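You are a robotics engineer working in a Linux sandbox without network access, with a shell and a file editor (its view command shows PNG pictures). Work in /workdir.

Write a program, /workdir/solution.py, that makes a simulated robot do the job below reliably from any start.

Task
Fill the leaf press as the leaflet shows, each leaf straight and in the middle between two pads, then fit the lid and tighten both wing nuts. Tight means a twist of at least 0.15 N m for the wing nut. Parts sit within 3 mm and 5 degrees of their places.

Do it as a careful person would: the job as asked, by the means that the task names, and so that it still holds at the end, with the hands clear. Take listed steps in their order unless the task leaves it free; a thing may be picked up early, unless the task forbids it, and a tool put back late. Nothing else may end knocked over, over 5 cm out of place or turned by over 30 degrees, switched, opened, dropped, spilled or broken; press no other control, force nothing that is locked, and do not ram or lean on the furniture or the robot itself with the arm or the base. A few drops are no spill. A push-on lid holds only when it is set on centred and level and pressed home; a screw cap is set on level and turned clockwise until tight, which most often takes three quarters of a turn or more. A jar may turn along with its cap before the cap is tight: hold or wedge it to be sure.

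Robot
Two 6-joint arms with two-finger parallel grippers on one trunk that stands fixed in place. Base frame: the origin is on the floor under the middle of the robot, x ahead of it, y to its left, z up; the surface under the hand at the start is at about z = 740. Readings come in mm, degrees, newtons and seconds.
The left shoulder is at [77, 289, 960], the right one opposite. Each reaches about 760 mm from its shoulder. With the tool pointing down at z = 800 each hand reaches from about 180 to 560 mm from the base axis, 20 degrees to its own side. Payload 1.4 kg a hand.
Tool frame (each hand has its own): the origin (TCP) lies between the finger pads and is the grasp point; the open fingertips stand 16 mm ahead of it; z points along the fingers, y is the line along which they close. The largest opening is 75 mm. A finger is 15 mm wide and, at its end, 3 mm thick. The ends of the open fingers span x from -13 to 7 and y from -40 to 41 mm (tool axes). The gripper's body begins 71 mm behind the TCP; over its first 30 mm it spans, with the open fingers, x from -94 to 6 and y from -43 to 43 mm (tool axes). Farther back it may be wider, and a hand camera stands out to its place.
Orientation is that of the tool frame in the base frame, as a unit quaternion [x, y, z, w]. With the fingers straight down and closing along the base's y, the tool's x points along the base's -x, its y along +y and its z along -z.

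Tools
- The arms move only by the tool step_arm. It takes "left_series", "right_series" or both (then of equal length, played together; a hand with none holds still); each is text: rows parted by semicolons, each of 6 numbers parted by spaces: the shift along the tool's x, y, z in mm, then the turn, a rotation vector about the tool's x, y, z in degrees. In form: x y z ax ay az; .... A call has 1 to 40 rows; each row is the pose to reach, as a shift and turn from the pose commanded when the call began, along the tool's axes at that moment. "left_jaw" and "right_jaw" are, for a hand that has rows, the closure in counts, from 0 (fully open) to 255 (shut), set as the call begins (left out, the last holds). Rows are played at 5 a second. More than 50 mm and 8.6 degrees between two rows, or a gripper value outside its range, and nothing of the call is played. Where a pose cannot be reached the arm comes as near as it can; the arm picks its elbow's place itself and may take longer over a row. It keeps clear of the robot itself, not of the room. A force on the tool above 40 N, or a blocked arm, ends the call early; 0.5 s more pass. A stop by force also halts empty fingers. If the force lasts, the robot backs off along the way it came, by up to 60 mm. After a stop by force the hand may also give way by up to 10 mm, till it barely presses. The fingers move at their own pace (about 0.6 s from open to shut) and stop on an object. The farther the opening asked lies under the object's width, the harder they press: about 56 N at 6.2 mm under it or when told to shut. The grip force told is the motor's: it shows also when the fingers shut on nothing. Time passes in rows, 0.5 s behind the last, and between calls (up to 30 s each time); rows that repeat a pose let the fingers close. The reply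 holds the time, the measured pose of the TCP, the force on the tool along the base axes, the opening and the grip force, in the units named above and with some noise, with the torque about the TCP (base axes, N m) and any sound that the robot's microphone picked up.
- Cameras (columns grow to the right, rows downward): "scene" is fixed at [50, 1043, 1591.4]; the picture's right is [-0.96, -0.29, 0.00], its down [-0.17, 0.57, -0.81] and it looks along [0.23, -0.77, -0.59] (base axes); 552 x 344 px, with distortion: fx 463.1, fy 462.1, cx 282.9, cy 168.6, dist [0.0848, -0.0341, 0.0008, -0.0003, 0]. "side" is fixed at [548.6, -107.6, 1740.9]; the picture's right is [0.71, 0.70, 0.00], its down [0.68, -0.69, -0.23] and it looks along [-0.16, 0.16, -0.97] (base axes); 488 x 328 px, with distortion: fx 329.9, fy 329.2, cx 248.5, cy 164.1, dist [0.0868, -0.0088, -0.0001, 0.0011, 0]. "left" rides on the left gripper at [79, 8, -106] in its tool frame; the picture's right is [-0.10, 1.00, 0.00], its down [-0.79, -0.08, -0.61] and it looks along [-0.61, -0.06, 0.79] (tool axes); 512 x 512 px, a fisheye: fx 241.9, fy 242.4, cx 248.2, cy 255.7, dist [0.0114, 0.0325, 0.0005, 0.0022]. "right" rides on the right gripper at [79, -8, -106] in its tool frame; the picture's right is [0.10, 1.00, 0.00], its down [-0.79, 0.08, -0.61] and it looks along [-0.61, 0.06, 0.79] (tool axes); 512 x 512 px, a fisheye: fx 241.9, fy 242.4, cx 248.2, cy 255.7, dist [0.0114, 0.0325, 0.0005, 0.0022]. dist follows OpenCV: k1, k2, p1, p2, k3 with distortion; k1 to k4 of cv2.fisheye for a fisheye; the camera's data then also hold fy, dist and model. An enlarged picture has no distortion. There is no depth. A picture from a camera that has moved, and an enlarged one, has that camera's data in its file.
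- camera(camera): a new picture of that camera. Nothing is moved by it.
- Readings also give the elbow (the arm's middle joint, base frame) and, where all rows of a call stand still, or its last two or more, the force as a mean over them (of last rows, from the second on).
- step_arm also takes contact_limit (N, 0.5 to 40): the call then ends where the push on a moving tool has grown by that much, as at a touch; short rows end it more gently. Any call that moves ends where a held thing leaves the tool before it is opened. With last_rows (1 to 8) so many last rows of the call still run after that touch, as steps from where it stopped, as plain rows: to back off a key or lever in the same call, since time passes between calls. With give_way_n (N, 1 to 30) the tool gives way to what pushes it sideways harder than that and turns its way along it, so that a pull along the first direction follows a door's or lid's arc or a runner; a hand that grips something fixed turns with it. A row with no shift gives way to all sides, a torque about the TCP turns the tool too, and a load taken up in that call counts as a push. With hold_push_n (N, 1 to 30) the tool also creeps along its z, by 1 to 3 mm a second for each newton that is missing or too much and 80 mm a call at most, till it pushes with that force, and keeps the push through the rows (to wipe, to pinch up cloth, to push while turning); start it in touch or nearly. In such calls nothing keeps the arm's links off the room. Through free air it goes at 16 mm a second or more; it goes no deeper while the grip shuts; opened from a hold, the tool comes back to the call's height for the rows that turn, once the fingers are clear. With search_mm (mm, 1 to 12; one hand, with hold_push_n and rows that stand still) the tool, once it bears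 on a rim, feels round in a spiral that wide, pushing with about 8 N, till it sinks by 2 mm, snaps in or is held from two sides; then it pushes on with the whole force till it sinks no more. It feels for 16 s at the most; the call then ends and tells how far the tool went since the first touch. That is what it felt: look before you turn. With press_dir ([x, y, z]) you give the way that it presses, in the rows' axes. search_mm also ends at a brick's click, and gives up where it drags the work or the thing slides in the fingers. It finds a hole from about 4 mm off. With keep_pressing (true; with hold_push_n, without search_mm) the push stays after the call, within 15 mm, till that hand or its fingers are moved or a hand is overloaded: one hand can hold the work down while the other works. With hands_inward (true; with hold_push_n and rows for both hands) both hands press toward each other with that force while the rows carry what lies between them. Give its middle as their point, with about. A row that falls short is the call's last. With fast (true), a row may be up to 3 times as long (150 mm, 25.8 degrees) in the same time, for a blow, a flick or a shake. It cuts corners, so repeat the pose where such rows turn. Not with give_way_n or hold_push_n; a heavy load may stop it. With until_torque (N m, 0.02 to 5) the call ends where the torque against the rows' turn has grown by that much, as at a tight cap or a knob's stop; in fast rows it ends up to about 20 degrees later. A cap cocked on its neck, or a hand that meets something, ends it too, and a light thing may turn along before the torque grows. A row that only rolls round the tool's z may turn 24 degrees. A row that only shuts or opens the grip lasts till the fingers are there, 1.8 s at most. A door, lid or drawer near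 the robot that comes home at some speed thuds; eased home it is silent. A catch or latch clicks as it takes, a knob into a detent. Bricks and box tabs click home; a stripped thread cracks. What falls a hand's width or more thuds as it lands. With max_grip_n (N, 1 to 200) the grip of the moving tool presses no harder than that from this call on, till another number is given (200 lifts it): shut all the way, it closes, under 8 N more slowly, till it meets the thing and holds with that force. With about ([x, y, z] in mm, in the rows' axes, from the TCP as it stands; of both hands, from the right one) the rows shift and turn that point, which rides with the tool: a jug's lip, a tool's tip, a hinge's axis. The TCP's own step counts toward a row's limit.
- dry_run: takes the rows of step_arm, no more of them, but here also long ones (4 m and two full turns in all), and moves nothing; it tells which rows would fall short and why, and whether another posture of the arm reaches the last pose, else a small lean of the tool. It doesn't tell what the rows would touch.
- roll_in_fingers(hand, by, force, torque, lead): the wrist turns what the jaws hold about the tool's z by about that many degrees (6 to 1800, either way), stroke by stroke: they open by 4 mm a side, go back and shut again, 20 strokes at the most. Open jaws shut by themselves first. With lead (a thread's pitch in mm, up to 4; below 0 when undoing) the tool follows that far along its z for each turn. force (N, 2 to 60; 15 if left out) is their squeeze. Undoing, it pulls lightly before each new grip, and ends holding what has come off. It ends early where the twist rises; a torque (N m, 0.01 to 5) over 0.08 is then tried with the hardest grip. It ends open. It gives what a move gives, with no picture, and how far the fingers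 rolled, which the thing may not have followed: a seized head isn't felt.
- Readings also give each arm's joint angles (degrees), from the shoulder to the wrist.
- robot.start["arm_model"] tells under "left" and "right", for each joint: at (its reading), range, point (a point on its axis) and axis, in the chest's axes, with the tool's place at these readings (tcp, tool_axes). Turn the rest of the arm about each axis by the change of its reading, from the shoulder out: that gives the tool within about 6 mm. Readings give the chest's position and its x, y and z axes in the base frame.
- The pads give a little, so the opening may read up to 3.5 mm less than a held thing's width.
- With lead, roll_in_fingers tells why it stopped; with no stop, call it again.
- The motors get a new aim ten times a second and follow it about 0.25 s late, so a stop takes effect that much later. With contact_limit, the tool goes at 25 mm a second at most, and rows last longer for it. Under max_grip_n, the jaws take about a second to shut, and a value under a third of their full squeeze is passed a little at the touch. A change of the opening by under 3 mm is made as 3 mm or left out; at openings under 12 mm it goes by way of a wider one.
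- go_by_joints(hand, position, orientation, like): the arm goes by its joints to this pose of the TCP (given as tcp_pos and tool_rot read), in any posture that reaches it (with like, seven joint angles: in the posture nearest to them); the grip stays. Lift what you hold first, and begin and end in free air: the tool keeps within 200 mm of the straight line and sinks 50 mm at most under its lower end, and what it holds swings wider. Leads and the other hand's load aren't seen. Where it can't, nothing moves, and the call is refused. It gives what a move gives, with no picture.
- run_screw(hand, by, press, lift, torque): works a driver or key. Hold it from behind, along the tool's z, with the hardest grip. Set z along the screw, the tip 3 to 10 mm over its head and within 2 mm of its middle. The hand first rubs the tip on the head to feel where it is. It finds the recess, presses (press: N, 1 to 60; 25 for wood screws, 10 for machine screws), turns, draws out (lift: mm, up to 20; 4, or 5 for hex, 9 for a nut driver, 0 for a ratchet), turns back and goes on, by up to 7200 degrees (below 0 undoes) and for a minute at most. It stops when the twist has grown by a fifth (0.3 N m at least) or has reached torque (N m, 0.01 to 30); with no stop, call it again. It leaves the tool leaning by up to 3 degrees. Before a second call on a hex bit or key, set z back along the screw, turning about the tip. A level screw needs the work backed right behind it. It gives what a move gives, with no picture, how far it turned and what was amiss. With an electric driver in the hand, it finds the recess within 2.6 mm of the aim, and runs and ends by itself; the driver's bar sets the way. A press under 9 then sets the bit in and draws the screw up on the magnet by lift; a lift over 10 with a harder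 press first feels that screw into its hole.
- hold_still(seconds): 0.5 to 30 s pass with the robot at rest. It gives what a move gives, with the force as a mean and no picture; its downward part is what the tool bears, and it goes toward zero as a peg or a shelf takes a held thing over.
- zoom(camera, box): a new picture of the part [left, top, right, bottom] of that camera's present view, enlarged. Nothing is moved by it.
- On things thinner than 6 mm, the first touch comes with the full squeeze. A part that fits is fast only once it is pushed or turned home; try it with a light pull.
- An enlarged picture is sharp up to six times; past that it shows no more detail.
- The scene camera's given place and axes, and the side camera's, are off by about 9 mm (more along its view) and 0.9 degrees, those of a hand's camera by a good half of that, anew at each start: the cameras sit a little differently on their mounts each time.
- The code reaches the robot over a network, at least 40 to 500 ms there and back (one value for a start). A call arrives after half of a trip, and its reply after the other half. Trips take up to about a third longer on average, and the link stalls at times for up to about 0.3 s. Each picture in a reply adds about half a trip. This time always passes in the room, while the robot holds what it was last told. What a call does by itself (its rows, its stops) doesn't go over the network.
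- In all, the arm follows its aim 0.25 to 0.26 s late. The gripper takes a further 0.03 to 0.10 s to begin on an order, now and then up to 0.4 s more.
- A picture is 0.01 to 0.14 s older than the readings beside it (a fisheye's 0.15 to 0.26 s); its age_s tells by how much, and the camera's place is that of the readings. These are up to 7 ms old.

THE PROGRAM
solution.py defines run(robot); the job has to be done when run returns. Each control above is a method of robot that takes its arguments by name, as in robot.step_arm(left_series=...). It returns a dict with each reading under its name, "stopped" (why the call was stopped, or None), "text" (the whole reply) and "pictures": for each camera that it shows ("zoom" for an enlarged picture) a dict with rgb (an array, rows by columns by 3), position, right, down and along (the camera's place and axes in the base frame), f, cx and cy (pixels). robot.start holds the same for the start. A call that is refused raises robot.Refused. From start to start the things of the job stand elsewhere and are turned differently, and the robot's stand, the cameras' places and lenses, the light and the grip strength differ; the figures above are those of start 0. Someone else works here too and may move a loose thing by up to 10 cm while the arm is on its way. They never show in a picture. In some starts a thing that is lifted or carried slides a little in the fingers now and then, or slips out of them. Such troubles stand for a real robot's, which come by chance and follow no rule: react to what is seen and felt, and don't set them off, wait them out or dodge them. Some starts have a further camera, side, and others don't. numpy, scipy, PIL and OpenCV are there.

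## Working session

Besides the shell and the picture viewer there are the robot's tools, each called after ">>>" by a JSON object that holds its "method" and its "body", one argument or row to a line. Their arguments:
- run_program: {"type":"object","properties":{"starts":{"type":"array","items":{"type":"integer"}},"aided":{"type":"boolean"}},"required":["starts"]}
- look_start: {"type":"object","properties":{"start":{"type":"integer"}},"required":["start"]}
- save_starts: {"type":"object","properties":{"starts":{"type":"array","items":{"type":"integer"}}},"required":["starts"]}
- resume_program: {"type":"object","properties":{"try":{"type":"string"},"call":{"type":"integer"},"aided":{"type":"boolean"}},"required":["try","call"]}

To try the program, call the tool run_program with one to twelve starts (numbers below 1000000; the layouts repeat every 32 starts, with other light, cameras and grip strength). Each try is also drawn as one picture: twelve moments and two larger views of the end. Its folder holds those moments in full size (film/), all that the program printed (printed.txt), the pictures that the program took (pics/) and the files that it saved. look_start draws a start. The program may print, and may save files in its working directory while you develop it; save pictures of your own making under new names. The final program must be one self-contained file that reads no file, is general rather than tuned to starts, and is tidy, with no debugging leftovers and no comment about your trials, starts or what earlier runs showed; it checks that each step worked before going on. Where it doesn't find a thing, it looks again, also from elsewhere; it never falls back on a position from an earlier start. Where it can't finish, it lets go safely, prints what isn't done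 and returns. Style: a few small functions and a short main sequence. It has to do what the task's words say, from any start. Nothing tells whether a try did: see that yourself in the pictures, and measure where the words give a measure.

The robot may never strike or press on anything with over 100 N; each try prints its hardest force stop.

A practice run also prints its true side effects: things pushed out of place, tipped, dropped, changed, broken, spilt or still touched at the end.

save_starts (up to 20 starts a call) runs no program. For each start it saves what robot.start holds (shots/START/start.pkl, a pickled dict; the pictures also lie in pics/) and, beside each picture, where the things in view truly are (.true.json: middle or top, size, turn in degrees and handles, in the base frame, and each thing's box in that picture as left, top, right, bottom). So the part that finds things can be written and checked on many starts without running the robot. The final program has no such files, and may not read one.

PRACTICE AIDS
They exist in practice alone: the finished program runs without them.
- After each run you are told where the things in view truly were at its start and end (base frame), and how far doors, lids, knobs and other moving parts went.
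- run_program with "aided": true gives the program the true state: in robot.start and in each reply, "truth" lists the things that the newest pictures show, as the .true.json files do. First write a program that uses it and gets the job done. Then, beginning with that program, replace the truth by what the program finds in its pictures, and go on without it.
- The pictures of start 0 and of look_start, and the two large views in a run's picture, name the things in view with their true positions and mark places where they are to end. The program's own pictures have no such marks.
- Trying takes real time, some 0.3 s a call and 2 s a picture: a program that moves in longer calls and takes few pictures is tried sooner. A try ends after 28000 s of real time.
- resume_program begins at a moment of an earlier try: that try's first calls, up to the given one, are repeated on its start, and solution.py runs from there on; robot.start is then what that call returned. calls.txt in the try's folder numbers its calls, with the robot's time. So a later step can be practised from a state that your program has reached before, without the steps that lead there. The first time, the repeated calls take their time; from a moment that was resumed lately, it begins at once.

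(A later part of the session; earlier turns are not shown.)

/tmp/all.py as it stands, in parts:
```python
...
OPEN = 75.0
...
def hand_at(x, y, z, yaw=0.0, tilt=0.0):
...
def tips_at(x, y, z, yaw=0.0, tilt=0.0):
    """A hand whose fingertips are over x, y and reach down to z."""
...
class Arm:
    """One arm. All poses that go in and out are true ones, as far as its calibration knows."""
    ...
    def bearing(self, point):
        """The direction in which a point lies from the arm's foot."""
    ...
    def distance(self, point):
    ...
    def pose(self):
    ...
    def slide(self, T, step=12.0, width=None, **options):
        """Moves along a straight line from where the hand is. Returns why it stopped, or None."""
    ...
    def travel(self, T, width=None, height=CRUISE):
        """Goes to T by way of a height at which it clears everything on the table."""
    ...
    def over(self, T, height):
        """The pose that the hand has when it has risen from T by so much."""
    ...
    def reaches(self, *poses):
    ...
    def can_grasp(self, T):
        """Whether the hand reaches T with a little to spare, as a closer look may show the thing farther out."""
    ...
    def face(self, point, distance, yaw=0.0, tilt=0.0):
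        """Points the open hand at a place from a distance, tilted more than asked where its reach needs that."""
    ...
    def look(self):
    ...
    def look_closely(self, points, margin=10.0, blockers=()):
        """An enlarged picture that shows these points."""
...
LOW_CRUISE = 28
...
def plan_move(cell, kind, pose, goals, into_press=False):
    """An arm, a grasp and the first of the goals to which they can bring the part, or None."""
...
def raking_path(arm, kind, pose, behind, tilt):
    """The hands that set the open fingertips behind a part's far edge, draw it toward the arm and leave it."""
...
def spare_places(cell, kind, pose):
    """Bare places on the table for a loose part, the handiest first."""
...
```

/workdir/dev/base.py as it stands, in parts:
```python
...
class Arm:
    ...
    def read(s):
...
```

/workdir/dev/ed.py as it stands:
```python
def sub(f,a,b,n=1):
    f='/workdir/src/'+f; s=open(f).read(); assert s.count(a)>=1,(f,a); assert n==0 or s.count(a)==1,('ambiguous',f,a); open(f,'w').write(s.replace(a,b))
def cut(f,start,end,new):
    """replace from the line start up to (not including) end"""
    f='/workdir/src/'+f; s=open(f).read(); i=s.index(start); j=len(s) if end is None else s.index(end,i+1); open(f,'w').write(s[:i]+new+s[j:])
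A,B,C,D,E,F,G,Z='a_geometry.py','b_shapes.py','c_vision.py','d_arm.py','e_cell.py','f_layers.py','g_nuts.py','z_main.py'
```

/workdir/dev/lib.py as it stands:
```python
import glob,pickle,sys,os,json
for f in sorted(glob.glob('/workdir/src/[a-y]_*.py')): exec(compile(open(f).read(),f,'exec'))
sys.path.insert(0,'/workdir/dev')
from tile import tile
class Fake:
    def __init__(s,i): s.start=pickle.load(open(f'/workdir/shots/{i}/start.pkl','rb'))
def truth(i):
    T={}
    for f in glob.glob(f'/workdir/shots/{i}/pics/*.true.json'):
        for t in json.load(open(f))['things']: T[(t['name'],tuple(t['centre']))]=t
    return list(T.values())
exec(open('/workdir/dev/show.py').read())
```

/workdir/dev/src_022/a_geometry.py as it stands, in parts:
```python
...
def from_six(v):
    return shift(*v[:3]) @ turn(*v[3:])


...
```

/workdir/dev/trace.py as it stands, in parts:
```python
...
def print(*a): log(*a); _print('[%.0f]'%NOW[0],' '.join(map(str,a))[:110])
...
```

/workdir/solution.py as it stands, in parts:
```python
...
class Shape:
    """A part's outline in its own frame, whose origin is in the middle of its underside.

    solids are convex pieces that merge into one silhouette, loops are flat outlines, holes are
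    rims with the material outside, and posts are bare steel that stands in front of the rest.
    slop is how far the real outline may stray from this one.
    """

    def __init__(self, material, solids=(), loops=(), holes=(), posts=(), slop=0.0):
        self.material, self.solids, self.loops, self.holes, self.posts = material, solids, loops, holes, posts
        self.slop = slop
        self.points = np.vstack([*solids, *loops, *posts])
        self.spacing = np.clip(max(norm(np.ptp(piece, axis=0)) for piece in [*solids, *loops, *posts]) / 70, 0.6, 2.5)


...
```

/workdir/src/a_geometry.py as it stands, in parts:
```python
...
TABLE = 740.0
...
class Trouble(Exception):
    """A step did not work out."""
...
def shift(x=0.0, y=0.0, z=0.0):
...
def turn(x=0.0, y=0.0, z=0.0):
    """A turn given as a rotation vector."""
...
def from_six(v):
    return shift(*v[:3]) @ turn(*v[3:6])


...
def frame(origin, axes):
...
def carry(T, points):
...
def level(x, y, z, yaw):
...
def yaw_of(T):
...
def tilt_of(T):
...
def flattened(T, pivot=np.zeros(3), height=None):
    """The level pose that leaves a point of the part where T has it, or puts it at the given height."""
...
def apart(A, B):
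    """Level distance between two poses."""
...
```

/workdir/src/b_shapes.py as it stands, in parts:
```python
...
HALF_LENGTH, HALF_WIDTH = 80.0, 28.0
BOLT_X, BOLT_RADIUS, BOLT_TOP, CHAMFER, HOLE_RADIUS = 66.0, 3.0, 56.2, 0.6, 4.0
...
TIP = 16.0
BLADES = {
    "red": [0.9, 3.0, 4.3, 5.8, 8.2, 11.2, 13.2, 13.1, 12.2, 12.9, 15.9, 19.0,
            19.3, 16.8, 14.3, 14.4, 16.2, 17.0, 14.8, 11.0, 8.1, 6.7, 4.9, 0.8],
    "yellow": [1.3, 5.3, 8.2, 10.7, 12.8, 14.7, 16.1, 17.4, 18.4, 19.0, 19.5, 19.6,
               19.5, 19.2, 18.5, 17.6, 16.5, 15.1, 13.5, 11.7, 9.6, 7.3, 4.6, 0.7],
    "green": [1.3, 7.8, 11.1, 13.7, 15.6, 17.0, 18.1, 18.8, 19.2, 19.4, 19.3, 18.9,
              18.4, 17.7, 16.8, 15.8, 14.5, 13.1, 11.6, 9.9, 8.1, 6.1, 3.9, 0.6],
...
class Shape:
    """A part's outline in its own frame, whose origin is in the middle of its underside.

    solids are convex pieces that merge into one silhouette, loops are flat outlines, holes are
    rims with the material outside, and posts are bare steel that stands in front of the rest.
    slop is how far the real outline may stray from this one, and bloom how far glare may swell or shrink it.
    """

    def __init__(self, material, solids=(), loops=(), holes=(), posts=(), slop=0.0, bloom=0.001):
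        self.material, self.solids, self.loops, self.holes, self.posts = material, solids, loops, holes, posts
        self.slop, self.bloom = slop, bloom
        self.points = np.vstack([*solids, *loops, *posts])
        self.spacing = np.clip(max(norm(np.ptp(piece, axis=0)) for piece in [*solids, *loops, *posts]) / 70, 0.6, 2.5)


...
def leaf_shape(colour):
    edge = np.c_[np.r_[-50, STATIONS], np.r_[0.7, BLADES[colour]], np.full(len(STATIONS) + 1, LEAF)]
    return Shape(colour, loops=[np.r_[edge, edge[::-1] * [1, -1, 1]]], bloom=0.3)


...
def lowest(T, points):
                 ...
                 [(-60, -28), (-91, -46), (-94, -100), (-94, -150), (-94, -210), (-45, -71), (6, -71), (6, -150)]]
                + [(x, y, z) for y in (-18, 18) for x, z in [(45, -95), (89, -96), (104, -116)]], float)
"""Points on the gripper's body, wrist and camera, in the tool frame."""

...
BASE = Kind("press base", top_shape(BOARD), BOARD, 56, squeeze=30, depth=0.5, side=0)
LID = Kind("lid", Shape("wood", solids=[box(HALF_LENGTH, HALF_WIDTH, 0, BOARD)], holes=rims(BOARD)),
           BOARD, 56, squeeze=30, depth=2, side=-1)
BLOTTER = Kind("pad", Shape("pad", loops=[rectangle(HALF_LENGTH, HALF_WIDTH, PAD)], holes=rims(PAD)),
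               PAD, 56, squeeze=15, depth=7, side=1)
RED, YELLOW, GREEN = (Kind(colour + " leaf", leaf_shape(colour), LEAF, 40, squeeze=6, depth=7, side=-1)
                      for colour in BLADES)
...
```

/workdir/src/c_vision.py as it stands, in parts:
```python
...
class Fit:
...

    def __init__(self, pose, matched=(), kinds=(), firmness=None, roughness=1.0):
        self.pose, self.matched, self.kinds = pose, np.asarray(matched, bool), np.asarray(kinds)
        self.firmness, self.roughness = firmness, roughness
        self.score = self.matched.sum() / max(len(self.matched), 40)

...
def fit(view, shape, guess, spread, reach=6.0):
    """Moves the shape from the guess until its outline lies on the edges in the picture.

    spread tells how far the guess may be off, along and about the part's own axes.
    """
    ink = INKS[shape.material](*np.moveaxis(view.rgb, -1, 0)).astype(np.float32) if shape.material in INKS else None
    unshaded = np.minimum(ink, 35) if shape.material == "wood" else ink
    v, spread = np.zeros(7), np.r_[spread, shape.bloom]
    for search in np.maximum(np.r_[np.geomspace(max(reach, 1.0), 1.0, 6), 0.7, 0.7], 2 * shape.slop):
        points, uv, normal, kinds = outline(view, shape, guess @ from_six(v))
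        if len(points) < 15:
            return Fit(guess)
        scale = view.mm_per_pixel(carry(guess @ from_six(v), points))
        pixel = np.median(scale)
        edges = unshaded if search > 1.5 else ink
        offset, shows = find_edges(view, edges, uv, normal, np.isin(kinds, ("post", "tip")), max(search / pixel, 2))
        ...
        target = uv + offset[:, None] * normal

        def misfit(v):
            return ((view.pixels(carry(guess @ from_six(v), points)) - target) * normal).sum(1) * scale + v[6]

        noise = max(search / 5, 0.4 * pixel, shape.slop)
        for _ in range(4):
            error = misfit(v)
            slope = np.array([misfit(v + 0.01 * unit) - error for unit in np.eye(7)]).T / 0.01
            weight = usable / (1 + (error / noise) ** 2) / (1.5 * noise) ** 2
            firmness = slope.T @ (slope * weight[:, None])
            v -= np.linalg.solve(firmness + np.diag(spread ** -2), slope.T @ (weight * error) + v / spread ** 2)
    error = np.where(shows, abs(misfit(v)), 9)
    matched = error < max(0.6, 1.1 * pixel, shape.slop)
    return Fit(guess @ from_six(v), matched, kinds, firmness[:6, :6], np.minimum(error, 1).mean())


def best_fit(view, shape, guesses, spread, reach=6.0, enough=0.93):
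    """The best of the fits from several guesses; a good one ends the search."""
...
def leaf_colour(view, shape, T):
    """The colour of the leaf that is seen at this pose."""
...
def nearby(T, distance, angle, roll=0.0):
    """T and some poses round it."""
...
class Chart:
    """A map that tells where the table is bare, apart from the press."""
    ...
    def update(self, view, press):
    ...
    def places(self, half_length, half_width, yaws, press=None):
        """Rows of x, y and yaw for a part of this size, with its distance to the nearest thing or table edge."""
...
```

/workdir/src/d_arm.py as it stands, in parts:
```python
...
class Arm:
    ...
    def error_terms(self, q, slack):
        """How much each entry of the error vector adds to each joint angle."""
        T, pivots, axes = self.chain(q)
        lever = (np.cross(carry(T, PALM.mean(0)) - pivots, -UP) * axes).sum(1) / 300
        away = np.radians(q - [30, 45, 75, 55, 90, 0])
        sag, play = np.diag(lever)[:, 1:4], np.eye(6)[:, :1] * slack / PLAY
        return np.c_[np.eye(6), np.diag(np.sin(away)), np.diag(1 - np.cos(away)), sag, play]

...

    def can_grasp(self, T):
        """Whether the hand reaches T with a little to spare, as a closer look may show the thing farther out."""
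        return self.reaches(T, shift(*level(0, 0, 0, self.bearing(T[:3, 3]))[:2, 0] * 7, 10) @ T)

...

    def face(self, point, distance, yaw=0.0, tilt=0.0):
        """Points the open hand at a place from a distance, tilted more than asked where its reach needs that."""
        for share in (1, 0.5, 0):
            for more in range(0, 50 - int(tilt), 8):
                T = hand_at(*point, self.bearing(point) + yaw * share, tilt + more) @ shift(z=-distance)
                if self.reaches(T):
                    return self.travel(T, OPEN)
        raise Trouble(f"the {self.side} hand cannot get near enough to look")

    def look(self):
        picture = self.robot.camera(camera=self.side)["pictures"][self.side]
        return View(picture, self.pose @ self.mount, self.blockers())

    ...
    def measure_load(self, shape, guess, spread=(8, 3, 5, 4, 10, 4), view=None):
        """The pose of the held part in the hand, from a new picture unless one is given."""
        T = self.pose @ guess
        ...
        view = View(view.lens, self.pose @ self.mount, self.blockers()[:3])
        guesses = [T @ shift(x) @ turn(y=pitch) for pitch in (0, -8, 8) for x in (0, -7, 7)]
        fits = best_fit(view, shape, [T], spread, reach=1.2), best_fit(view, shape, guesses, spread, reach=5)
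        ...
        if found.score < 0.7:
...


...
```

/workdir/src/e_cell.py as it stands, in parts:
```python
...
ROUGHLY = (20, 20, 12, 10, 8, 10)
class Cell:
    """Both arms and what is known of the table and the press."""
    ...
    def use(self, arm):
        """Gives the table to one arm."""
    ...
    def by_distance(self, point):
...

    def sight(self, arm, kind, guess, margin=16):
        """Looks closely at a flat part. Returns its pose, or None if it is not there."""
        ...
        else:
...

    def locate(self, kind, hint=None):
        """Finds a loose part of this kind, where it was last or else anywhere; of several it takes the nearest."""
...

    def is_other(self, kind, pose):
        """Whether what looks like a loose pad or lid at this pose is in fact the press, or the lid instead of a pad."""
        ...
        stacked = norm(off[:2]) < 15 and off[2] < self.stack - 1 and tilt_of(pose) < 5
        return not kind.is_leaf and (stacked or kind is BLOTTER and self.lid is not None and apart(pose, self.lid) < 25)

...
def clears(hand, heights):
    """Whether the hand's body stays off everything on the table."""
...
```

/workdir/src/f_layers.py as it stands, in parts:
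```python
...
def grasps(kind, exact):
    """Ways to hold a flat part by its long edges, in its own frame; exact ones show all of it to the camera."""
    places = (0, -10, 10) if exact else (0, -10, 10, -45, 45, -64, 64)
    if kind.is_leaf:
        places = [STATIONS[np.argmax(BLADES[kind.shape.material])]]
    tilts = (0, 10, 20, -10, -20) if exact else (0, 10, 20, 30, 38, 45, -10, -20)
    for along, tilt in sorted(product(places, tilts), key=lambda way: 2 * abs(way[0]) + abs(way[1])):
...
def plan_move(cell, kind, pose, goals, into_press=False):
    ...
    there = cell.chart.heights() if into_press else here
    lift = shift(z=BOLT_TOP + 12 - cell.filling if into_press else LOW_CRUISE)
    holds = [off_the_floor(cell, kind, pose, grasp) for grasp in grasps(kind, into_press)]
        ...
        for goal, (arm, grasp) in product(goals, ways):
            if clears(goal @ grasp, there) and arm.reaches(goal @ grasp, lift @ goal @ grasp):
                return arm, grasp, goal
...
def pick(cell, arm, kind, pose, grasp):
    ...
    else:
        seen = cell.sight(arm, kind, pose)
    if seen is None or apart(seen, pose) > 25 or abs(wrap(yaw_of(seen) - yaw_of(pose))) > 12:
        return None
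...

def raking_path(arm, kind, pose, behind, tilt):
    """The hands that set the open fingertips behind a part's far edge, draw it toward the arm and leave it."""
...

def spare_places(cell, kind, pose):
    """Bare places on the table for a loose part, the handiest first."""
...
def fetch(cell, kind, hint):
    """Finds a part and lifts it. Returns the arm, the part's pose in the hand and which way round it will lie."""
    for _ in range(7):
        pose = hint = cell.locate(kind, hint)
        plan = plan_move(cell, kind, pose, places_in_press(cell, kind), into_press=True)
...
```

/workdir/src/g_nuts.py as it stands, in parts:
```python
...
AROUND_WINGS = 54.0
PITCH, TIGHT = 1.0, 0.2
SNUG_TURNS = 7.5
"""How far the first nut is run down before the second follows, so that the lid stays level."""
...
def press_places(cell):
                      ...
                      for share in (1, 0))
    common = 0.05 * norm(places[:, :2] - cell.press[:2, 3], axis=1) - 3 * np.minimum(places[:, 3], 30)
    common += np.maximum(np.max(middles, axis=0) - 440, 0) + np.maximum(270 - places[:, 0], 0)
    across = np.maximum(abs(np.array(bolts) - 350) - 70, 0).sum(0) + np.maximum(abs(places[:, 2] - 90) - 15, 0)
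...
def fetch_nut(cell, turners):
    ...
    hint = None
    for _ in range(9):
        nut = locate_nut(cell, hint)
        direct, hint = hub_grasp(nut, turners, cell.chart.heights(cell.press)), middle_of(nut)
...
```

```bash
cd /workdir && python3 -c "
exec(open('dev/lib.py').read())
for i in (8,29):
    for t in truth(i):
        if any(k in t['name'] for k in ('lid','rest','base','leaflet')): print(i,{k:v for k,v in t.items() if k not in('box',)})
from PIL import Image
import glob
fs=sorted(glob.glob('runs/025_start8/pics/*'))
print([f for f in fs if f.endswith('png')][133:139])
"; python3 dev/brief.py 025_start29 0 3000 'rake|TROUBLE|DONE|NONE|lid' | tail -30; python3 dev/fits.py 025_start8 139 154 161 165
```

```text
8 {'name': 'press base', 'centre': [447.0, 99.0, 769.0], 'size': [160.0, 56.0, 58.0], 'yaw': -32.0, 'tilt': 0, 'foot_top_z': [740.0, 798.0]}
8 {'name': 'press lid', 'centre': [662.0, -93.0, 754.0], 'size': [160.0, 56.0, 12.0], 'yaw': 119.0, 'tilt': 18, 'foot_top_z': [740.0, 768.0]}
8 {'name': 'leaf rest', 'centre': [507.0, -172.0, 746.0], 'size': [62.0, 320.0, 12.0], 'yaw': -79.0, 'tilt': 0, 'foot_top_z': [740.0, 752.0]}
8 {'name': 'pad rest', 'centre': [536.0, 306.0, 746.0], 'size': [62.0, 320.0, 12.0], 'yaw': -91.0, 'tilt': 0, 'foot_top_z': [740.0, 752.0]}
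29 {'name': 'press base', 'centre': [404.0, 21.0, 769.0], 'size': [160.0, 56.0, 58.0], 'yaw': -107.0, 'tilt': 0, 'foot_top_z': [740.0, 798.0]}
29 {'name': 'press lid', 'centre': [675.0, -109.0, 752.0], 'size': [160.0, 56.0, 12.0], 'yaw': -47.0, 'tilt': 13, 'foot_top_z': [740.0, 765.0]}
29 {'name': 'pad rest', 'centre': [512.0, 308.0, 746.0], 'size': [62.0, 320.0, 12.0], 'yaw': -93.0, 'tilt': 0, 'foot_top_z': [740.0, 752.0]}
29 {'name': 'leaf rest', 'centre': [502.0, -177.0, 746.0], 'size': [62.0, 320.0, 12.0], 'yaw': -82.0, 'tilt': 0, 'foot_top_z': [740.0, 752.0]}
['runs/025_start8/pics/415_zoom.png', 'runs/025_start8/pics/417_zoom.png', 'runs/025_start8/pics/424_zoom.png', 'runs/025_start8/pics/429_zoom.png', 'runs/025_start8/pics/433_right.png', 'runs/025_start8/pics/434_zoom.png']
[1377 p264] plan_move lid (670.0 -118.6 735.1 y137.5 t0.0) NONE
[1377 p264] plan_move lid (670.0 -118.6 735.1 y137.5 t0.0) NONE
[1382 p265] sight right lid (670.0 -118.6 735.1 y137.5 t0.0) -> (667.7 -118.7 732.4 y137.5 t0.0) s0.98 r0.10 hole1.00
[1392 p265] rake lid (670.0 -118.6 735.1 y137.5 t0.0) -> (603.5 -188.8 732.4 y137.5 t0.0)
[1396 p266] sight right lid (603.5 -188.8 732.4 y137.5 t0.0) -> None s0.04 r0.96 hole0.08
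[1402 p269] sight right lid (656.0 -122.0 748.0 y138.0 t0.0) -> (669.6 -118.1 735.3 y137.6 t0.0) s0.98 r0.07 hole1.00
[1402 p269] plan_move lid (669.6 -118.1 735.3 y137.6 t0.0) NONE
[1402 p269] plan_move lid (669.6 -118.1 735.3 y137.6 t0.0) NONE
[1408 p270] sight right lid (669.6 -118.1 735.3 y137.6 t0.0) -> (668.2 -119.0 732.1 y137.4 t0.0) s0.99 r0.09 hole1.00
[1418 p270] rake lid (669.6 -118.1 735.3 y137.6 t0.0) -> (603.9 -189.0 732.1 y137.4 t0.0)
[1422 p271] sight right lid (603.9 -189.0 732.1 y137.4 t0.0) -> None s0.04 r0.97 hole0.08
[1428 p274] sight right lid (658.0 -124.0 748.0 y138.0 t0.0) -> (669.5 -118.7 735.6 y137.6 t0.0) s0.98 r0.07 hole1.00
[1428 p274] plan_move lid (669.5 -118.7 735.6 y137.6 t0.0) NONE
[1428 p274] plan_move lid (669.5 -118.7 735.6 y137.6 t0.0) NONE
[1434 p275] sight right lid (669.5 -118.7 735.6 y137.6 t0.0) -> (668.5 -119.0 734.0 y137.4 t0.0) s0.99 r0.10 hole1.00
[1444 p275] rake lid (669.5 -118.7 735.6 y137.6 t0.0) -> (604.2 -188.8 734.0 y137.4 t0.0)
[1448 p276] sight right lid (604.2 -188.8 734.0 y137.4 t0.0) -> None s0.04 r0.97 hole0.08
[1454 p279] sight right lid (658.0 -124.0 748.0 y138.0 t0.0) -> (669.8 -118.9 735.4 y137.6 t0.0) s0.99 r0.07 hole1.00
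[1454 p279] plan_move lid (669.8 -118.9 735.4 y137.6 t0.0) NONE
[1454 p279] plan_move lid (669.8 -118.9 735.4 y137.6 t0.0) NONE
[1460 p280] sight right lid (669.8 -118.9 735.4 y137.6 t0.0) -> (667.9 -119.0 732.1 y137.4 t0.0) s0.99 r0.10 hole1.00
[1469 p280] rake lid (669.8 -118.9 735.4 y137.6 t0.0) -> (603.6 -189.0 732.1 y137.4 t0.0)
[1473 p281] sight right lid (603.6 -189.0 732.1 y137.4 t0.0) -> None s0.04 r0.96 hole0.08
[1480 p284] sight right lid (658.0 -124.0 748.0 y138.0 t0.0) -> (670.1 -119.3 734.7 y137.4 t0.0) s0.98 r0.07 hole1.00
[1480 p284] plan_move lid (670.1 -119.3 734.7 y137.4 t0.0) NONE
[1480 p284] plan_move lid (670.1 -119.3 734.7 y137.4 t0.0) NONE
[1485 p285] sight right lid (670.1 -119.3 734.7 y137.4 t0.0) -> (667.6 -118.4 732.7 y137.4 t0.0) s0.99 r0.10 hole1.00
[1495 p285] rake lid (670.1 -119.3 734.7 y137.4 t0.0) -> (603.3 -188.3 732.7 y137.4 t0.0)
[1495 p285] TROUBLE in fetch : the lid cannot be picked up
[1495 p285] Not done, because the lid cannot be picked up.
```

View /workdir/view/t.png

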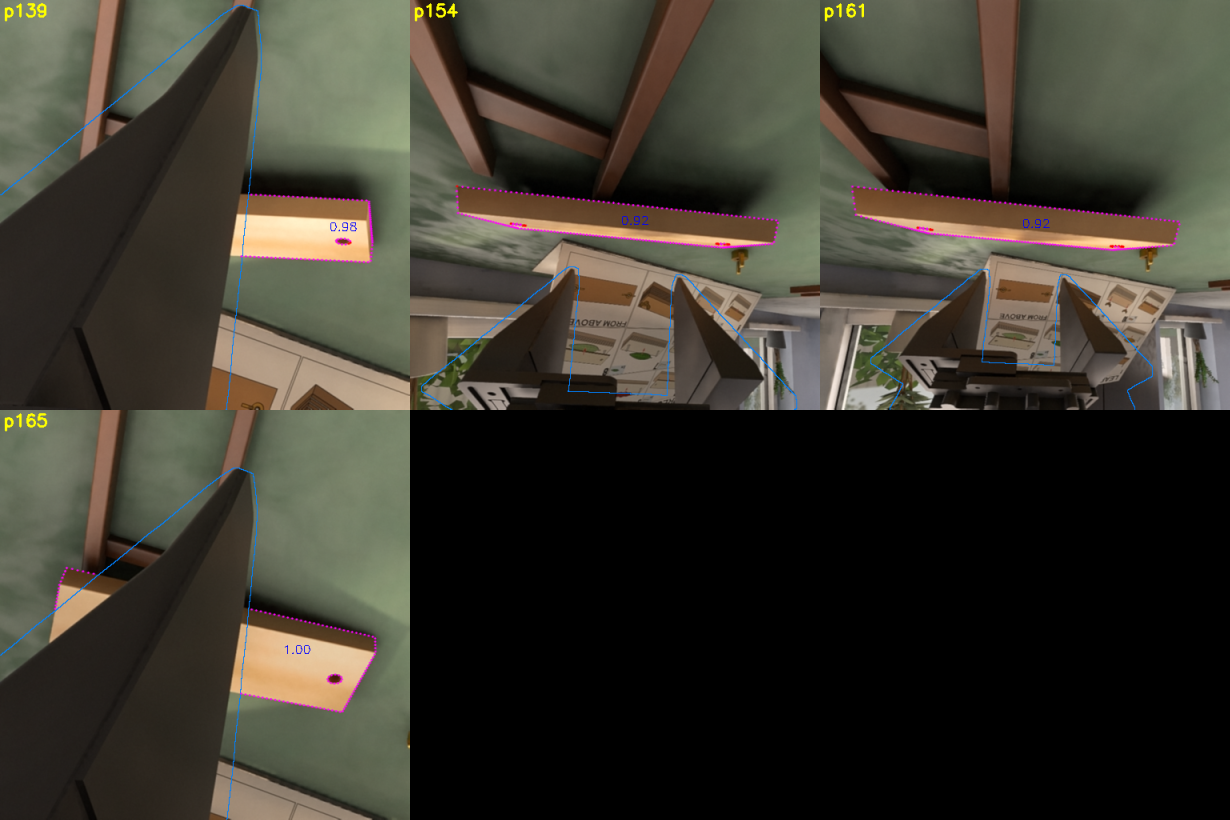

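```bash
cd /workdir && cat > /tmp/e1.py <<'EOF'
exec(open('/workdir/dev/ed.py').read())
import re
# --- revert bloom
sub(B,"    slop is how far the real outline may stray from this one, and bloom how far glare may swell or shrink it.","    slop is how far the real outline may stray from this one.")
sub(B,"posts=(), slop=0.0, bloom=0.001):","posts=(), slop=0.0):")
sub(B,"        self.slop, self.bloom = slop, bloom\n        self.points = np.vstack([*solids, *loops, *posts])\n","        self.slop, self.points = slop, np.vstack([*solids, *loops, *posts])\n")
sub(B,", bloom=0.3)",")")
sub(C,"v, spread = np.zeros(7), np.r_[spread, shape.bloom]","v, spread = np.zeros(6), np.array(spread, float)")
sub(C," * scale + v[6]"," * scale")
sub(C,"np.eye(7)","np.eye(6)")
sub(C,"firmness[:6, :6]","firmness")
sub(A,"turn(*v[3:6])","turn(*v[3:])")
cut(B,'BLADES = {','    "green"','''BLADES = {
    "red": [0.8, 2.9, 4.2, 5.7, 8.1, 11.1, 13.1, 13.0, 12.1, 12.8, 15.8, 18.9,
            19.2, 16.7, 14.2, 14.3, 16.1, 16.9, 14.7, 10.9, 8.0, 6.6, 4.8, 0.7],
    "yellow": [1.1, 5.1, 8.0, 10.5, 12.6, 14.5, 15.9, 17.2, 18.2, 18.8, 19.3, 19.4,
               19.3, 19.0, 18.3, 17.4, 16.3, 14.9, 13.3, 11.5, 9.4, 7.1, 4.4, 0.5],
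''')
# --- hull keeps the camera's line of sight free
sub(B,"[(45, -95), (89, -96), (104, -116)]], float)\n\"\"\"Points on the gripper's body, wrist and camera, in the tool frame.\"\"\"",
      "[(30, -45), (45, -95), (89, -96), (104, -116)]], float)\n\"\"\"Points on the gripper's body, wrist, camera and the camera's line of sight, in the tool frame.\"\"\"")
# --- face
cut(D,"    def face(self","    def look(self",'''    def face(self, point, distance, yaw=0.0, tilt=0.0):
        """Points the open hand at a place from a distance, as nearly turned and tilted as asked as it can."""
        tilts = sorted(np.r_[tilt, np.arange(-24, 50, 8)], key=lambda other: abs(other - tilt - 1))
        for farther, share, tilt in product((0, 40), (1, 0.5, 0), tilts):
            T = hand_at(*point, self.bearing(point) + yaw * share, tilt) @ shift(z=-distance - farther)
            if self.reaches(T):
                return self.travel(T, OPEN)
        raise Trouble(f"the {self.side} hand cannot get near enough to look")

''')
sub(D,'''    def can_grasp(self, T):
        """Whether the hand reaches T with a little to spare, as a closer look may show the thing farther out."""
        return self.reaches(T, shift(*level(0, 0, 0, self.bearing(T[:3, 3]))[:2, 0] * 7, 10) @ T)''',
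'''    def can_grasp(self, T, spare=7):
        """Whether the hand reaches T with a little to spare, as a closer look may show the thing farther out."""
        return self.reaches(T, shift(*level(0, 0, 0, self.bearing(T[:3, 3]))[:2, 0] * spare, 10) @ T)''')
sub(D,"guesses = [T @ shift(x) @ turn(y=pitch) for pitch in (0, -8, 8) for x in (0, -7, 7)]",
      "guesses = [T @ shift(x, 0, z) @ turn(y=pitch) for pitch, z, x in product((0, -8, 8), (0, -5), (0, -7, 7))]")
# --- sight: holes only matter while searching
cut(E,"    def sight(self","    def locate(self",'''    def sight(self, arm, kind, guess, margin=16, known=False):
        """Looks closely at a flat part. Returns its pose, or None if it is not there.

        Unless the part is known to be there, its holes or its colour have to tell that it is the right one.
        """
        view = arm.look_closely(carry(guess, kind.shape.points), margin)
        if kind.is_leaf:
            ways = guess, guess @ shift(8) @ turn(z=180)
            fits = [best_fit(view, kind.shape, nearby(T, 5, 4), ROUGHLY) for T in ways]
            found = max(fits, key=lambda found: found.score - found.roughness)
            right = found.score > 0.75 and leaf_colour(view, kind.shape, found.pose) == kind.shape.material
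        else:
            found = best_fit(view, kind.shape, nearby(guess, 8, 4, roll=15), ROUGHLY, reach=8)
            right = found.score > 0.75 and (known or found.share("hole") > 0.3) and not self.is_other(kind, found.pose)
        if not right:
            return None
        return found.pose if tilt_of(found.pose) > 4.5 else flattened(found.pose)

''')
sub(E,"return not kind.is_leaf and (stacked or kind is BLOTTER and self.lid is not None and apart(pose, self.lid) < 25)",
      "return stacked or kind is BLOTTER and self.lid is not None and apart(pose, self.lid) < 25")
sub(F,"        seen = cell.sight(arm, kind, pose)\n    if seen is None or apart(seen, pose) > 25","        seen = cell.sight(arm, kind, pose, known=True)\n    if seen is None or apart(seen, pose) > 25")
# --- grasps
sub(F,"(0, -10, 10, -45, 45, -64, 64)","(0, -10, 10, -45, 45, -62, 62, -70, 70)")
sub(F,"(0, 10, 20, 30, 38, 45, -10, -20)","(0, 10, 20, 30, 38, 45, 48, -10, -20)")
sub(F,"if clears(goal @ grasp, there) and arm.reaches(goal @ grasp, lift @ goal @ grasp):",
      "if clears(goal @ grasp, there) and arm.reaches(goal @ grasp) and arm.can_grasp(lift @ goal @ grasp, 12):")
sub(F,"lift = shift(z=BOLT_TOP + 12 - cell.filling if into_press else LOW_CRUISE)","lift = shift(z=BOLT_TOP + 2 - cell.filling if into_press else LOW_CRUISE - 10)")
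# --- raking
cut(F,"def raking_path(","def spare_places(",'''def raking_path(arm, kind, pose, along, behind, tilt):
    """The hands that set the fingertips behind a part's far edge, draw it toward the arm and leave it."""
    side = np.sign(pose[:2, 1] @ (pose[:2, 3] - arm.pivots[0, :2]))
    edge = level(*carry(pose, [along, side * HALF_WIDTH, kind.thickness]), yaw_of(pose) + side * 90)
    room = edge[2, 3] - min(lowest(pose, kind.corners), TABLE)
    depth = min(8, max(room - 1, 3)) if behind > 0 else 6
    way = 40 if along else np.clip(arm.distance(pose[:3, 3]) - 460, 40, 95)
    path = (behind, 5), (behind, -depth), (min(behind, 0) - way, -depth), (min(behind, 0) - way + 6, 12)
    return [edge @ tips_at(x + 4, 0, z, 0, tilt) for x, z in path], edge @ shift(-way * (0.4 if along else 1)) @ inv(edge)


def rake(cell, kind, pose):
    """Draws a part nearer with the fingertips, the lid by its nearer end. Returns about where it then is."""
    heights = cell.chart.heights(cell.press)
    for behind, arm, tilt in product((14, 9, -12), cell.by_distance(pose[:3, 3]), (30, 38, 44, 48)):
        along = min((-55, 55), key=lambda x: arm.distance(carry(pose, [x, 0, 0]))) if kind is LID else 0
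        path = raking_path(arm, kind, pose, along, behind, tilt)[0]
        if clears(path[1], heights) and arm.reaches(*path):
            cell.use(arm).travel(arm.over(path[0], 25), OPEN)
            seen = cell.sight(arm, kind, pose, known=True)
            if seen is None or apart(seen, pose) > 20:
                return seen
            path, move = raking_path(arm, kind, seen, along, behind, tilt)
            for hand in path:
                arm.slide(hand, step=6, width=20 if along else OPEN)
            return move @ seen
    raise Trouble(f"the {kind.name} lies out of reach")


''')
sub(F,"    for _ in range(7):\n        pose = hint","    for _ in range(9):\n        pose = hint")
sub(G,"PITCH, TIGHT = 1.0, 0.2\nSNUG_TURNS = 7.5","PITCH, TIGHT = 1.0, 0.25\nSNUG_TURNS = 5.0")
sub(G,"3 * np.minimum(places[:, 3], 30)\n    common +=","2.5 * np.minimum(places[:, 3], 45)\n    common +=")
EOF
python3 /tmp/e1.py && cat > dev/offline.py <<'EOF'
"""offline.py : load(RUN, CALL) -> a thawed cell without a robot"""
exec(open('/workdir/dev/lib.py').read())
def load(run,call):
    st=pickle.load(open(glob.glob(f'/workdir/runs/{run}*')[0]+f'/state_{call}.pkl','rb'))
    K=[BASE,LID,BLOTTER,RED,YELLOW,GREEN]
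    cell=Cell.__new__(Cell); arms=[]
    for d in st['arms']:
        a=Arm.__new__(Arm); vars(a).update(d); arms.append(a)
    cell.arms=cell.left,cell.right=tuple(arms); cell.chart=Chart()
    cell.chart.bare=np.unpackbits(st['bare'])[:cell.chart.bare.size].reshape(cell.chart.bare.shape)>0; cell.chart.steepness=st['steep']/100
    cell.layers=[K[i] for i in st['layers']]; vars(cell).update(st['rest']); cell.parked=set(); cell.steadying=None
    return cell
def P(T): return 'None' if T is None else '(%.1f %.1f %.1f y%.1f t%.1f)'%(*T[:3,3],yaw_of(T),tilt_of(T))
EOF
ls runs/025_start29/*.pkl; grep -h "sight .* lid" runs/025_start29/log.txt | head -8; cat > /tmp/t.py <<'EOF'
exec(open('/workdir/dev/offline.py').read())
import time
for run,call,poses in (('025_start8',379,[level(662,-85,742,120.3)@turn(x=17.7),level(660,-89,748,120)@turn(x=17.7)]),('025_start29',None,[level(670,-103,740,133)@turn(x=13),level(672,-108,746,133)@turn(x=13),level(669.6,-118,735,137.5)])):
    call=call or max(int(f.split('_')[-1][:-4]) for f in glob.glob(f'runs/{run}/state_*'))
    c=load(run,call)
    for p in poses:
        t=time.time()
        r=plan_move(c,LID,p,spare_places(c,LID,p))
        print(run,P(p),p[2,1].round(2),None if r is None else (r[0].side,r[1][0,3].round(),round(np.degrees(np.arctan2(r[1][0,2],-r[1][2,2]))),P(r[2])),round(time.time()-t,1))
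        h=c.chart.heights(c.press)
        for behind, arm, tilt in product((14, 9, -12), c.by_distance(p[:3, 3]), (30, 38, 44, 48)):
            along = min((-55, 55), key=lambda x: arm.distance(carry(p, [x, 0, 0])))
            path = raking_path(arm, LID, p, along, behind, tilt)[0]
            if arm.reaches(*path): print('   rake',arm.side,along,behind,tilt,clears(path[1],h))
EOF
python3 /tmp/t.py
```

```text
runs/025_start29/fits.pkl
runs/025_start29/state_111.pkl
runs/025_start29/state_173.pkl
runs/025_start29/state_204.pkl
runs/025_start29/state_230.pkl
runs/025_start29/state_258.pkl
runs/025_start29/state_280.pkl
runs/025_start29/state_318.pkl
runs/025_start29/state_48.pkl
runs/025_start29/state_83.pkl
[154 p37] sight right lid (668.0 -118.0 748.0 y132.0 t0.0) -> (676.9 -113.3 742.4 y133.1 t14.3) s1.00 r0.07 post0.00 hole1.00
[621 p118] sight right lid (668.0 -118.0 748.0 y132.0 t0.0) -> (677.0 -114.2 741.8 y132.7 t14.5) s1.00 r0.05 post0.00 hole1.00
[627 p119] sight right lid (677.0 -114.2 741.8 y132.7 t14.5) -> (675.8 -113.8 738.5 y132.5 t14.7) s0.99 r0.09 post0.00 hole0.92
[640 p120] sight right lid (605.7 -178.0 738.5 y132.5 t14.7) -> None s0.04 r0.96 post0.00 hole0.04
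[647 p123] sight right lid (664.0 -118.0 748.0 y132.0 t0.0) -> (678.6 -112.7 734.7 y132.8 t0.0) s0.99 r0.07 post0.00 hole1.00
[652 p124] sight right lid (678.6 -112.7 734.7 y132.8 t0.0) -> (677.0 -112.8 731.6 y132.7 t0.0) s0.97 r0.11 post0.00 hole1.00
[665 p125] sight right lid (607.2 -177.2 731.6 y132.7 t0.0) -> None s0.05 r0.96 post0.00 hole0.08
[671 p128] sight right lid (664.0 -118.0 748.0 y132.0 t0.0) -> (678.1 -113.2 734.8 y133.2 t0.0) s0.99 r0.06 post0.00 hole1.00
025_start8 (662.0 -85.0 742.0 y120.3 t17.7) 0.3 None 1.1
   rake right 55 14 44 True
   rake right 55 14 48 False
   rake right 55 9 44 True
   rake right 55 9 48 False
   rake right 55 -12 38 True
   rake right 55 -12 44 True
   rake right 55 -12 48 False
025_start8 (660.0 -89.0 748.0 y120.0 t17.7) 0.3 None 1.2
   rake right 55 14 44 True
   rake right 55 14 48 False
   rake right 55 9 44 True
   rake right 55 9 48 False
   rake right 55 -12 38 True
   rake right 55 -12 44 True
   rake right 55 -12 48 False
025_start29 (670.0 -103.0 740.0 y133.0 t13.0) 0.22 None 1.3
   rake right 55 14 44 False
   rake right 55 14 48 False
   rake right 55 9 44 False
   rake right 55 9 48 False
   rake right 55 -12 38 True
   rake right 55 -12 44 True
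   rake right 55 -12 48 False
025_start29 (672.0 -108.0 746.0 y133.0 t13.0) 0.22 None 1.4
   rake right 55 14 44 True
   rake right 55 14 48 False
   rake right 55 9 44 True
   rake right 55 9 48 False
   rake right 55 -12 38 True
   rake right 55 -12 44 True
   rake right 55 -12 48 False
025_start29 (669.6 -118.0 735.0 y137.5 t0.0) 0.0 ('left', np.float64(81.0), -45, '(440.0 170.0 740.0 y180.0 t0.0)') 1.5
   rake right 55 14 44 True
   rake right 55 14 48 False
   rake right 55 9 38 True
   rake right 55 9 44 True
   rake right 55 9 48 False
   rake right 55 -12 38 True
   rake right 55 -12 44 True
   rake right 55 -12 48 False
```

```bash
cd /workdir && for r in runs/025_start*; do echo $r; grep -E "lay_leaf|misplaced .* leaf|pick .* leaf" $r/log.txt | cut -c1-130; done
```

```text
runs/025_start0
[375 p70] pick red leaf w38.1
[393 p75] lay_leaf before release [-0.1 -0.3  8.1  0.  -0.3  0.3]
[398 p76] misplaced red leaf OK [ 0.48 -0.92 -0.6  -0.33  0.04  0.16] s0.96 r0.15 post0.00 hole0.00
[494 p89] pick yellow leaf w38.8
[521 p95] lay_leaf before release [-0.4 -0.8  7.4 -0.9  0.6 -0.1]
[526 p96] misplaced yellow leaf OK [ 0.29 -0.54 -2.79 -0.44  1.26 -0.06] s1.00 r0.09 post0.00 hole0.00
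[619 p108] pick green leaf w38.8
[634 p112] lay_leaf before release [ 0.   0.3  5.7 -0.5  0.2 -0.1]
[638 p113] misplaced green leaf OK [-0.27  0.63 -1.08 -0.07  0.4   0.33] s1.00 r0.10 post0.00 hole0.00
runs/025_start1
[321 p60] pick red leaf w38.2
[337 p64] lay_leaf before release [-0.3  0.   7.9 -0.3 -0.2  0.1]
[341 p65] misplaced red leaf OK [-0.32 -0.77 -0.76 -0.48  0.17  0.06] s0.99 r0.12 post0.00 hole0.00
[436 p77] pick yellow leaf w38.9
[469 p85] lay_leaf before release [-0.  -0.4  8.6  0.2  0.2 -0. ]
[474 p86] misplaced yellow leaf OK [-0.26 -1.63 -2.23 -0.66  1.3   0.13] s1.00 r0.10 post0.00 hole0.00
[563 p98] pick green leaf w38.6
[582 p103] lay_leaf before release [ 0.4  0.6  7.1  0.2 -0.3 -0.1]
[586 p104] misplaced green leaf OK [ 0.21 -0.08 -0.33 -0.23  0.49 -0.09] s1.00 r0.09 post0.00 hole0.00
runs/025_start10
[271 p59] pick red leaf w38.3
[282 p62] TROUBLE in lay_leaf : the red leaf cannot be brought over the middle of the press
[314 p65] pick red leaf w38.3
[335 p70] lay_leaf before release [ 1.  -0.1  9.3 -0.4 -0.   0.1]
[338 p71] misplaced red leaf OK [ 0.87  0.66 -1.01  0.36 -0.37 -0.27] s0.99 r0.13 post0.00 hole0.00
[418 p83] pick yellow leaf w38.6
[455 p90] TROUBLE in lay_leaf : the yellow leaf cannot be brought over the middle of the press
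[487 p93] pick yellow leaf w38.9
[518 p100] lay_leaf before release [ 1.   1.   9.4  0.3 -0.3  0.2]
[522 p101] misplaced yellow leaf OK [ 0.75  0.22 -2.2   0.12 -1.15  0.8 ] s0.99 r0.11 post0.00 hole0.00
[593 p113] pick green leaf w38.9
[614 p118] lay_leaf before release [ 0.3 -1.   8.7  0.5 -0.4  0.4]
[617 p119] misplaced green leaf OK [-0.   -0.9  -0.04  0.5  -0.21  0.23] s1.00 r0.10 post0.00 hole0.00
runs/025_start20
runs/025_start29
[231 p50] pick red leaf w38.2
[270 p57] TROUBLE in lay_leaf : the red leaf cannot be brought over the middle of the press
[305 p60] pick red leaf w38.2
[333 p66] lay_leaf before release [-0.5 -0.6  8.9 -0.6  0.   0.3]
[337 p67] misplaced red leaf OK [-0.72 -1.08 -1.23  0.8   0.01  0.01] s1.00 r0.12 post0.00 hole0.00
[420 p79] pick yellow leaf w38.6
[443 p84] lay_leaf before release [-0.2 -0.2  8.5 -0.3 -0.3  0.1]
[448 p85] misplaced yellow leaf OK [-0.65 -0.43 -2.9   0.25 -1.07 -0.16] s0.99 r0.11 post0.00 hole0.00
[524 p97] pick green leaf w38.9
[539 p101] lay_leaf before release [-0.6  0.2  7.8 -0.1  0.3  0.3]
[543 p102] misplaced green leaf OK [-0.81  0.35 -0.39  0.57 -0.15  0.41] s0.99 r0.10 post0.00 hole0.00
runs/025_start3
runs/025_start6
[291 p59] pick red leaf w38.5
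[318 p65] lay_leaf before release [ 1.   0.4 11.9 -0.2  0.1  0.3]
[322 p66] misplaced red leaf OK [ 1.03  0.05 -0.02 -0.97  0.3   0.12] s0.97 r0.15 post0.00 hole0.00
[416 p79] pick yellow leaf w38.7
[454 p86] TROUBLE in lay_leaf : the yellow leaf cannot be brought over the middle of the press
[484 p89] pick yellow leaf w39.0
[505 p94] lay_leaf before release [-0.3  0.6 12.9  1.9  0.3  0.1]
[509 p95] misplaced yellow leaf BAD [ 0.31  2.25 -1.4  -0.69  1.29  0.08] s0.99 r0.11 post0.00 hole0.00
[541 p97] TROUBLE in pick : the yellow leaf is not between the fingers
[579 p100] pick yellow leaf w38.7
[598 p105] lay_leaf before release [ 0.6  0.   1.5  0.5 -0.  -0.3]
[603 p106] misplaced yellow leaf OK [ 0.57  1.77 -2.29  0.53 -1.15  0.24] s0.99 r0.10 post0.00 hole0.00
[691 p120] pick green leaf w39.3
[711 p125] lay_leaf before release [-0.7 -0.6  9.2  0.2 -0.   0. ]
[715 p126] misplaced green leaf OK [-0.7  -1.36  0.35 -0.45  0.29 -0.16] s1.00 r0.10 post0.00 hole0.00
runs/025_start8
[276 p59] pick red leaf w38.2
[304 p65] lay_leaf before release [-0.7 -0.7  8.9 -0.2 -0.1 -0. ]
[308 p66] misplaced red leaf BAD [-0.9  -2.6  -0.63  0.07 -0.3  -0.39] s0.97 r0.14 post0.00 hole0.00
[332 p68] pick red leaf w38.2
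[350 p73] lay_leaf before release [-0.1  0.2  0.9 -0.3 -0.1 -0.3]
[354 p74] misplaced red leaf OK [ 0.03  0.03 -0.72  0.03  0.48 -0.39] s0.97 r0.15 post0.00 hole0.00
[438 p87] pick yellow leaf w38.9
[455 p91] lay_leaf before release [-0.2 -0.7 10.5  0.4  0.6  0. ]
[460 p92] misplaced yellow leaf BAD [-0.47 -2.52 -2.3   0.11 -1.25  0.38] s0.99 r0.11 post0.00 hole0.00
[486 p94] pick yellow leaf w38.9
[499 p98] lay_leaf before release [ 0.4  0.6 -2.3  0.3  0.4  0.2]
[503 p99] misplaced yellow leaf OK [ 0.7   0.37 -2.45 -0.42  1.67  0.03] s1.00 r0.10 post0.00 hole0.00
[588 p112] pick green leaf w38.9
[616 p118] lay_leaf before release [ 0.7  0.6  8.  -0.1  0.1  0.2]
[620 p119] misplaced green leaf OK [ 0.66  0.42 -0.25  0.48 -0.12  0.51] s1.00 r0.10 post0.00 hole0.00
```

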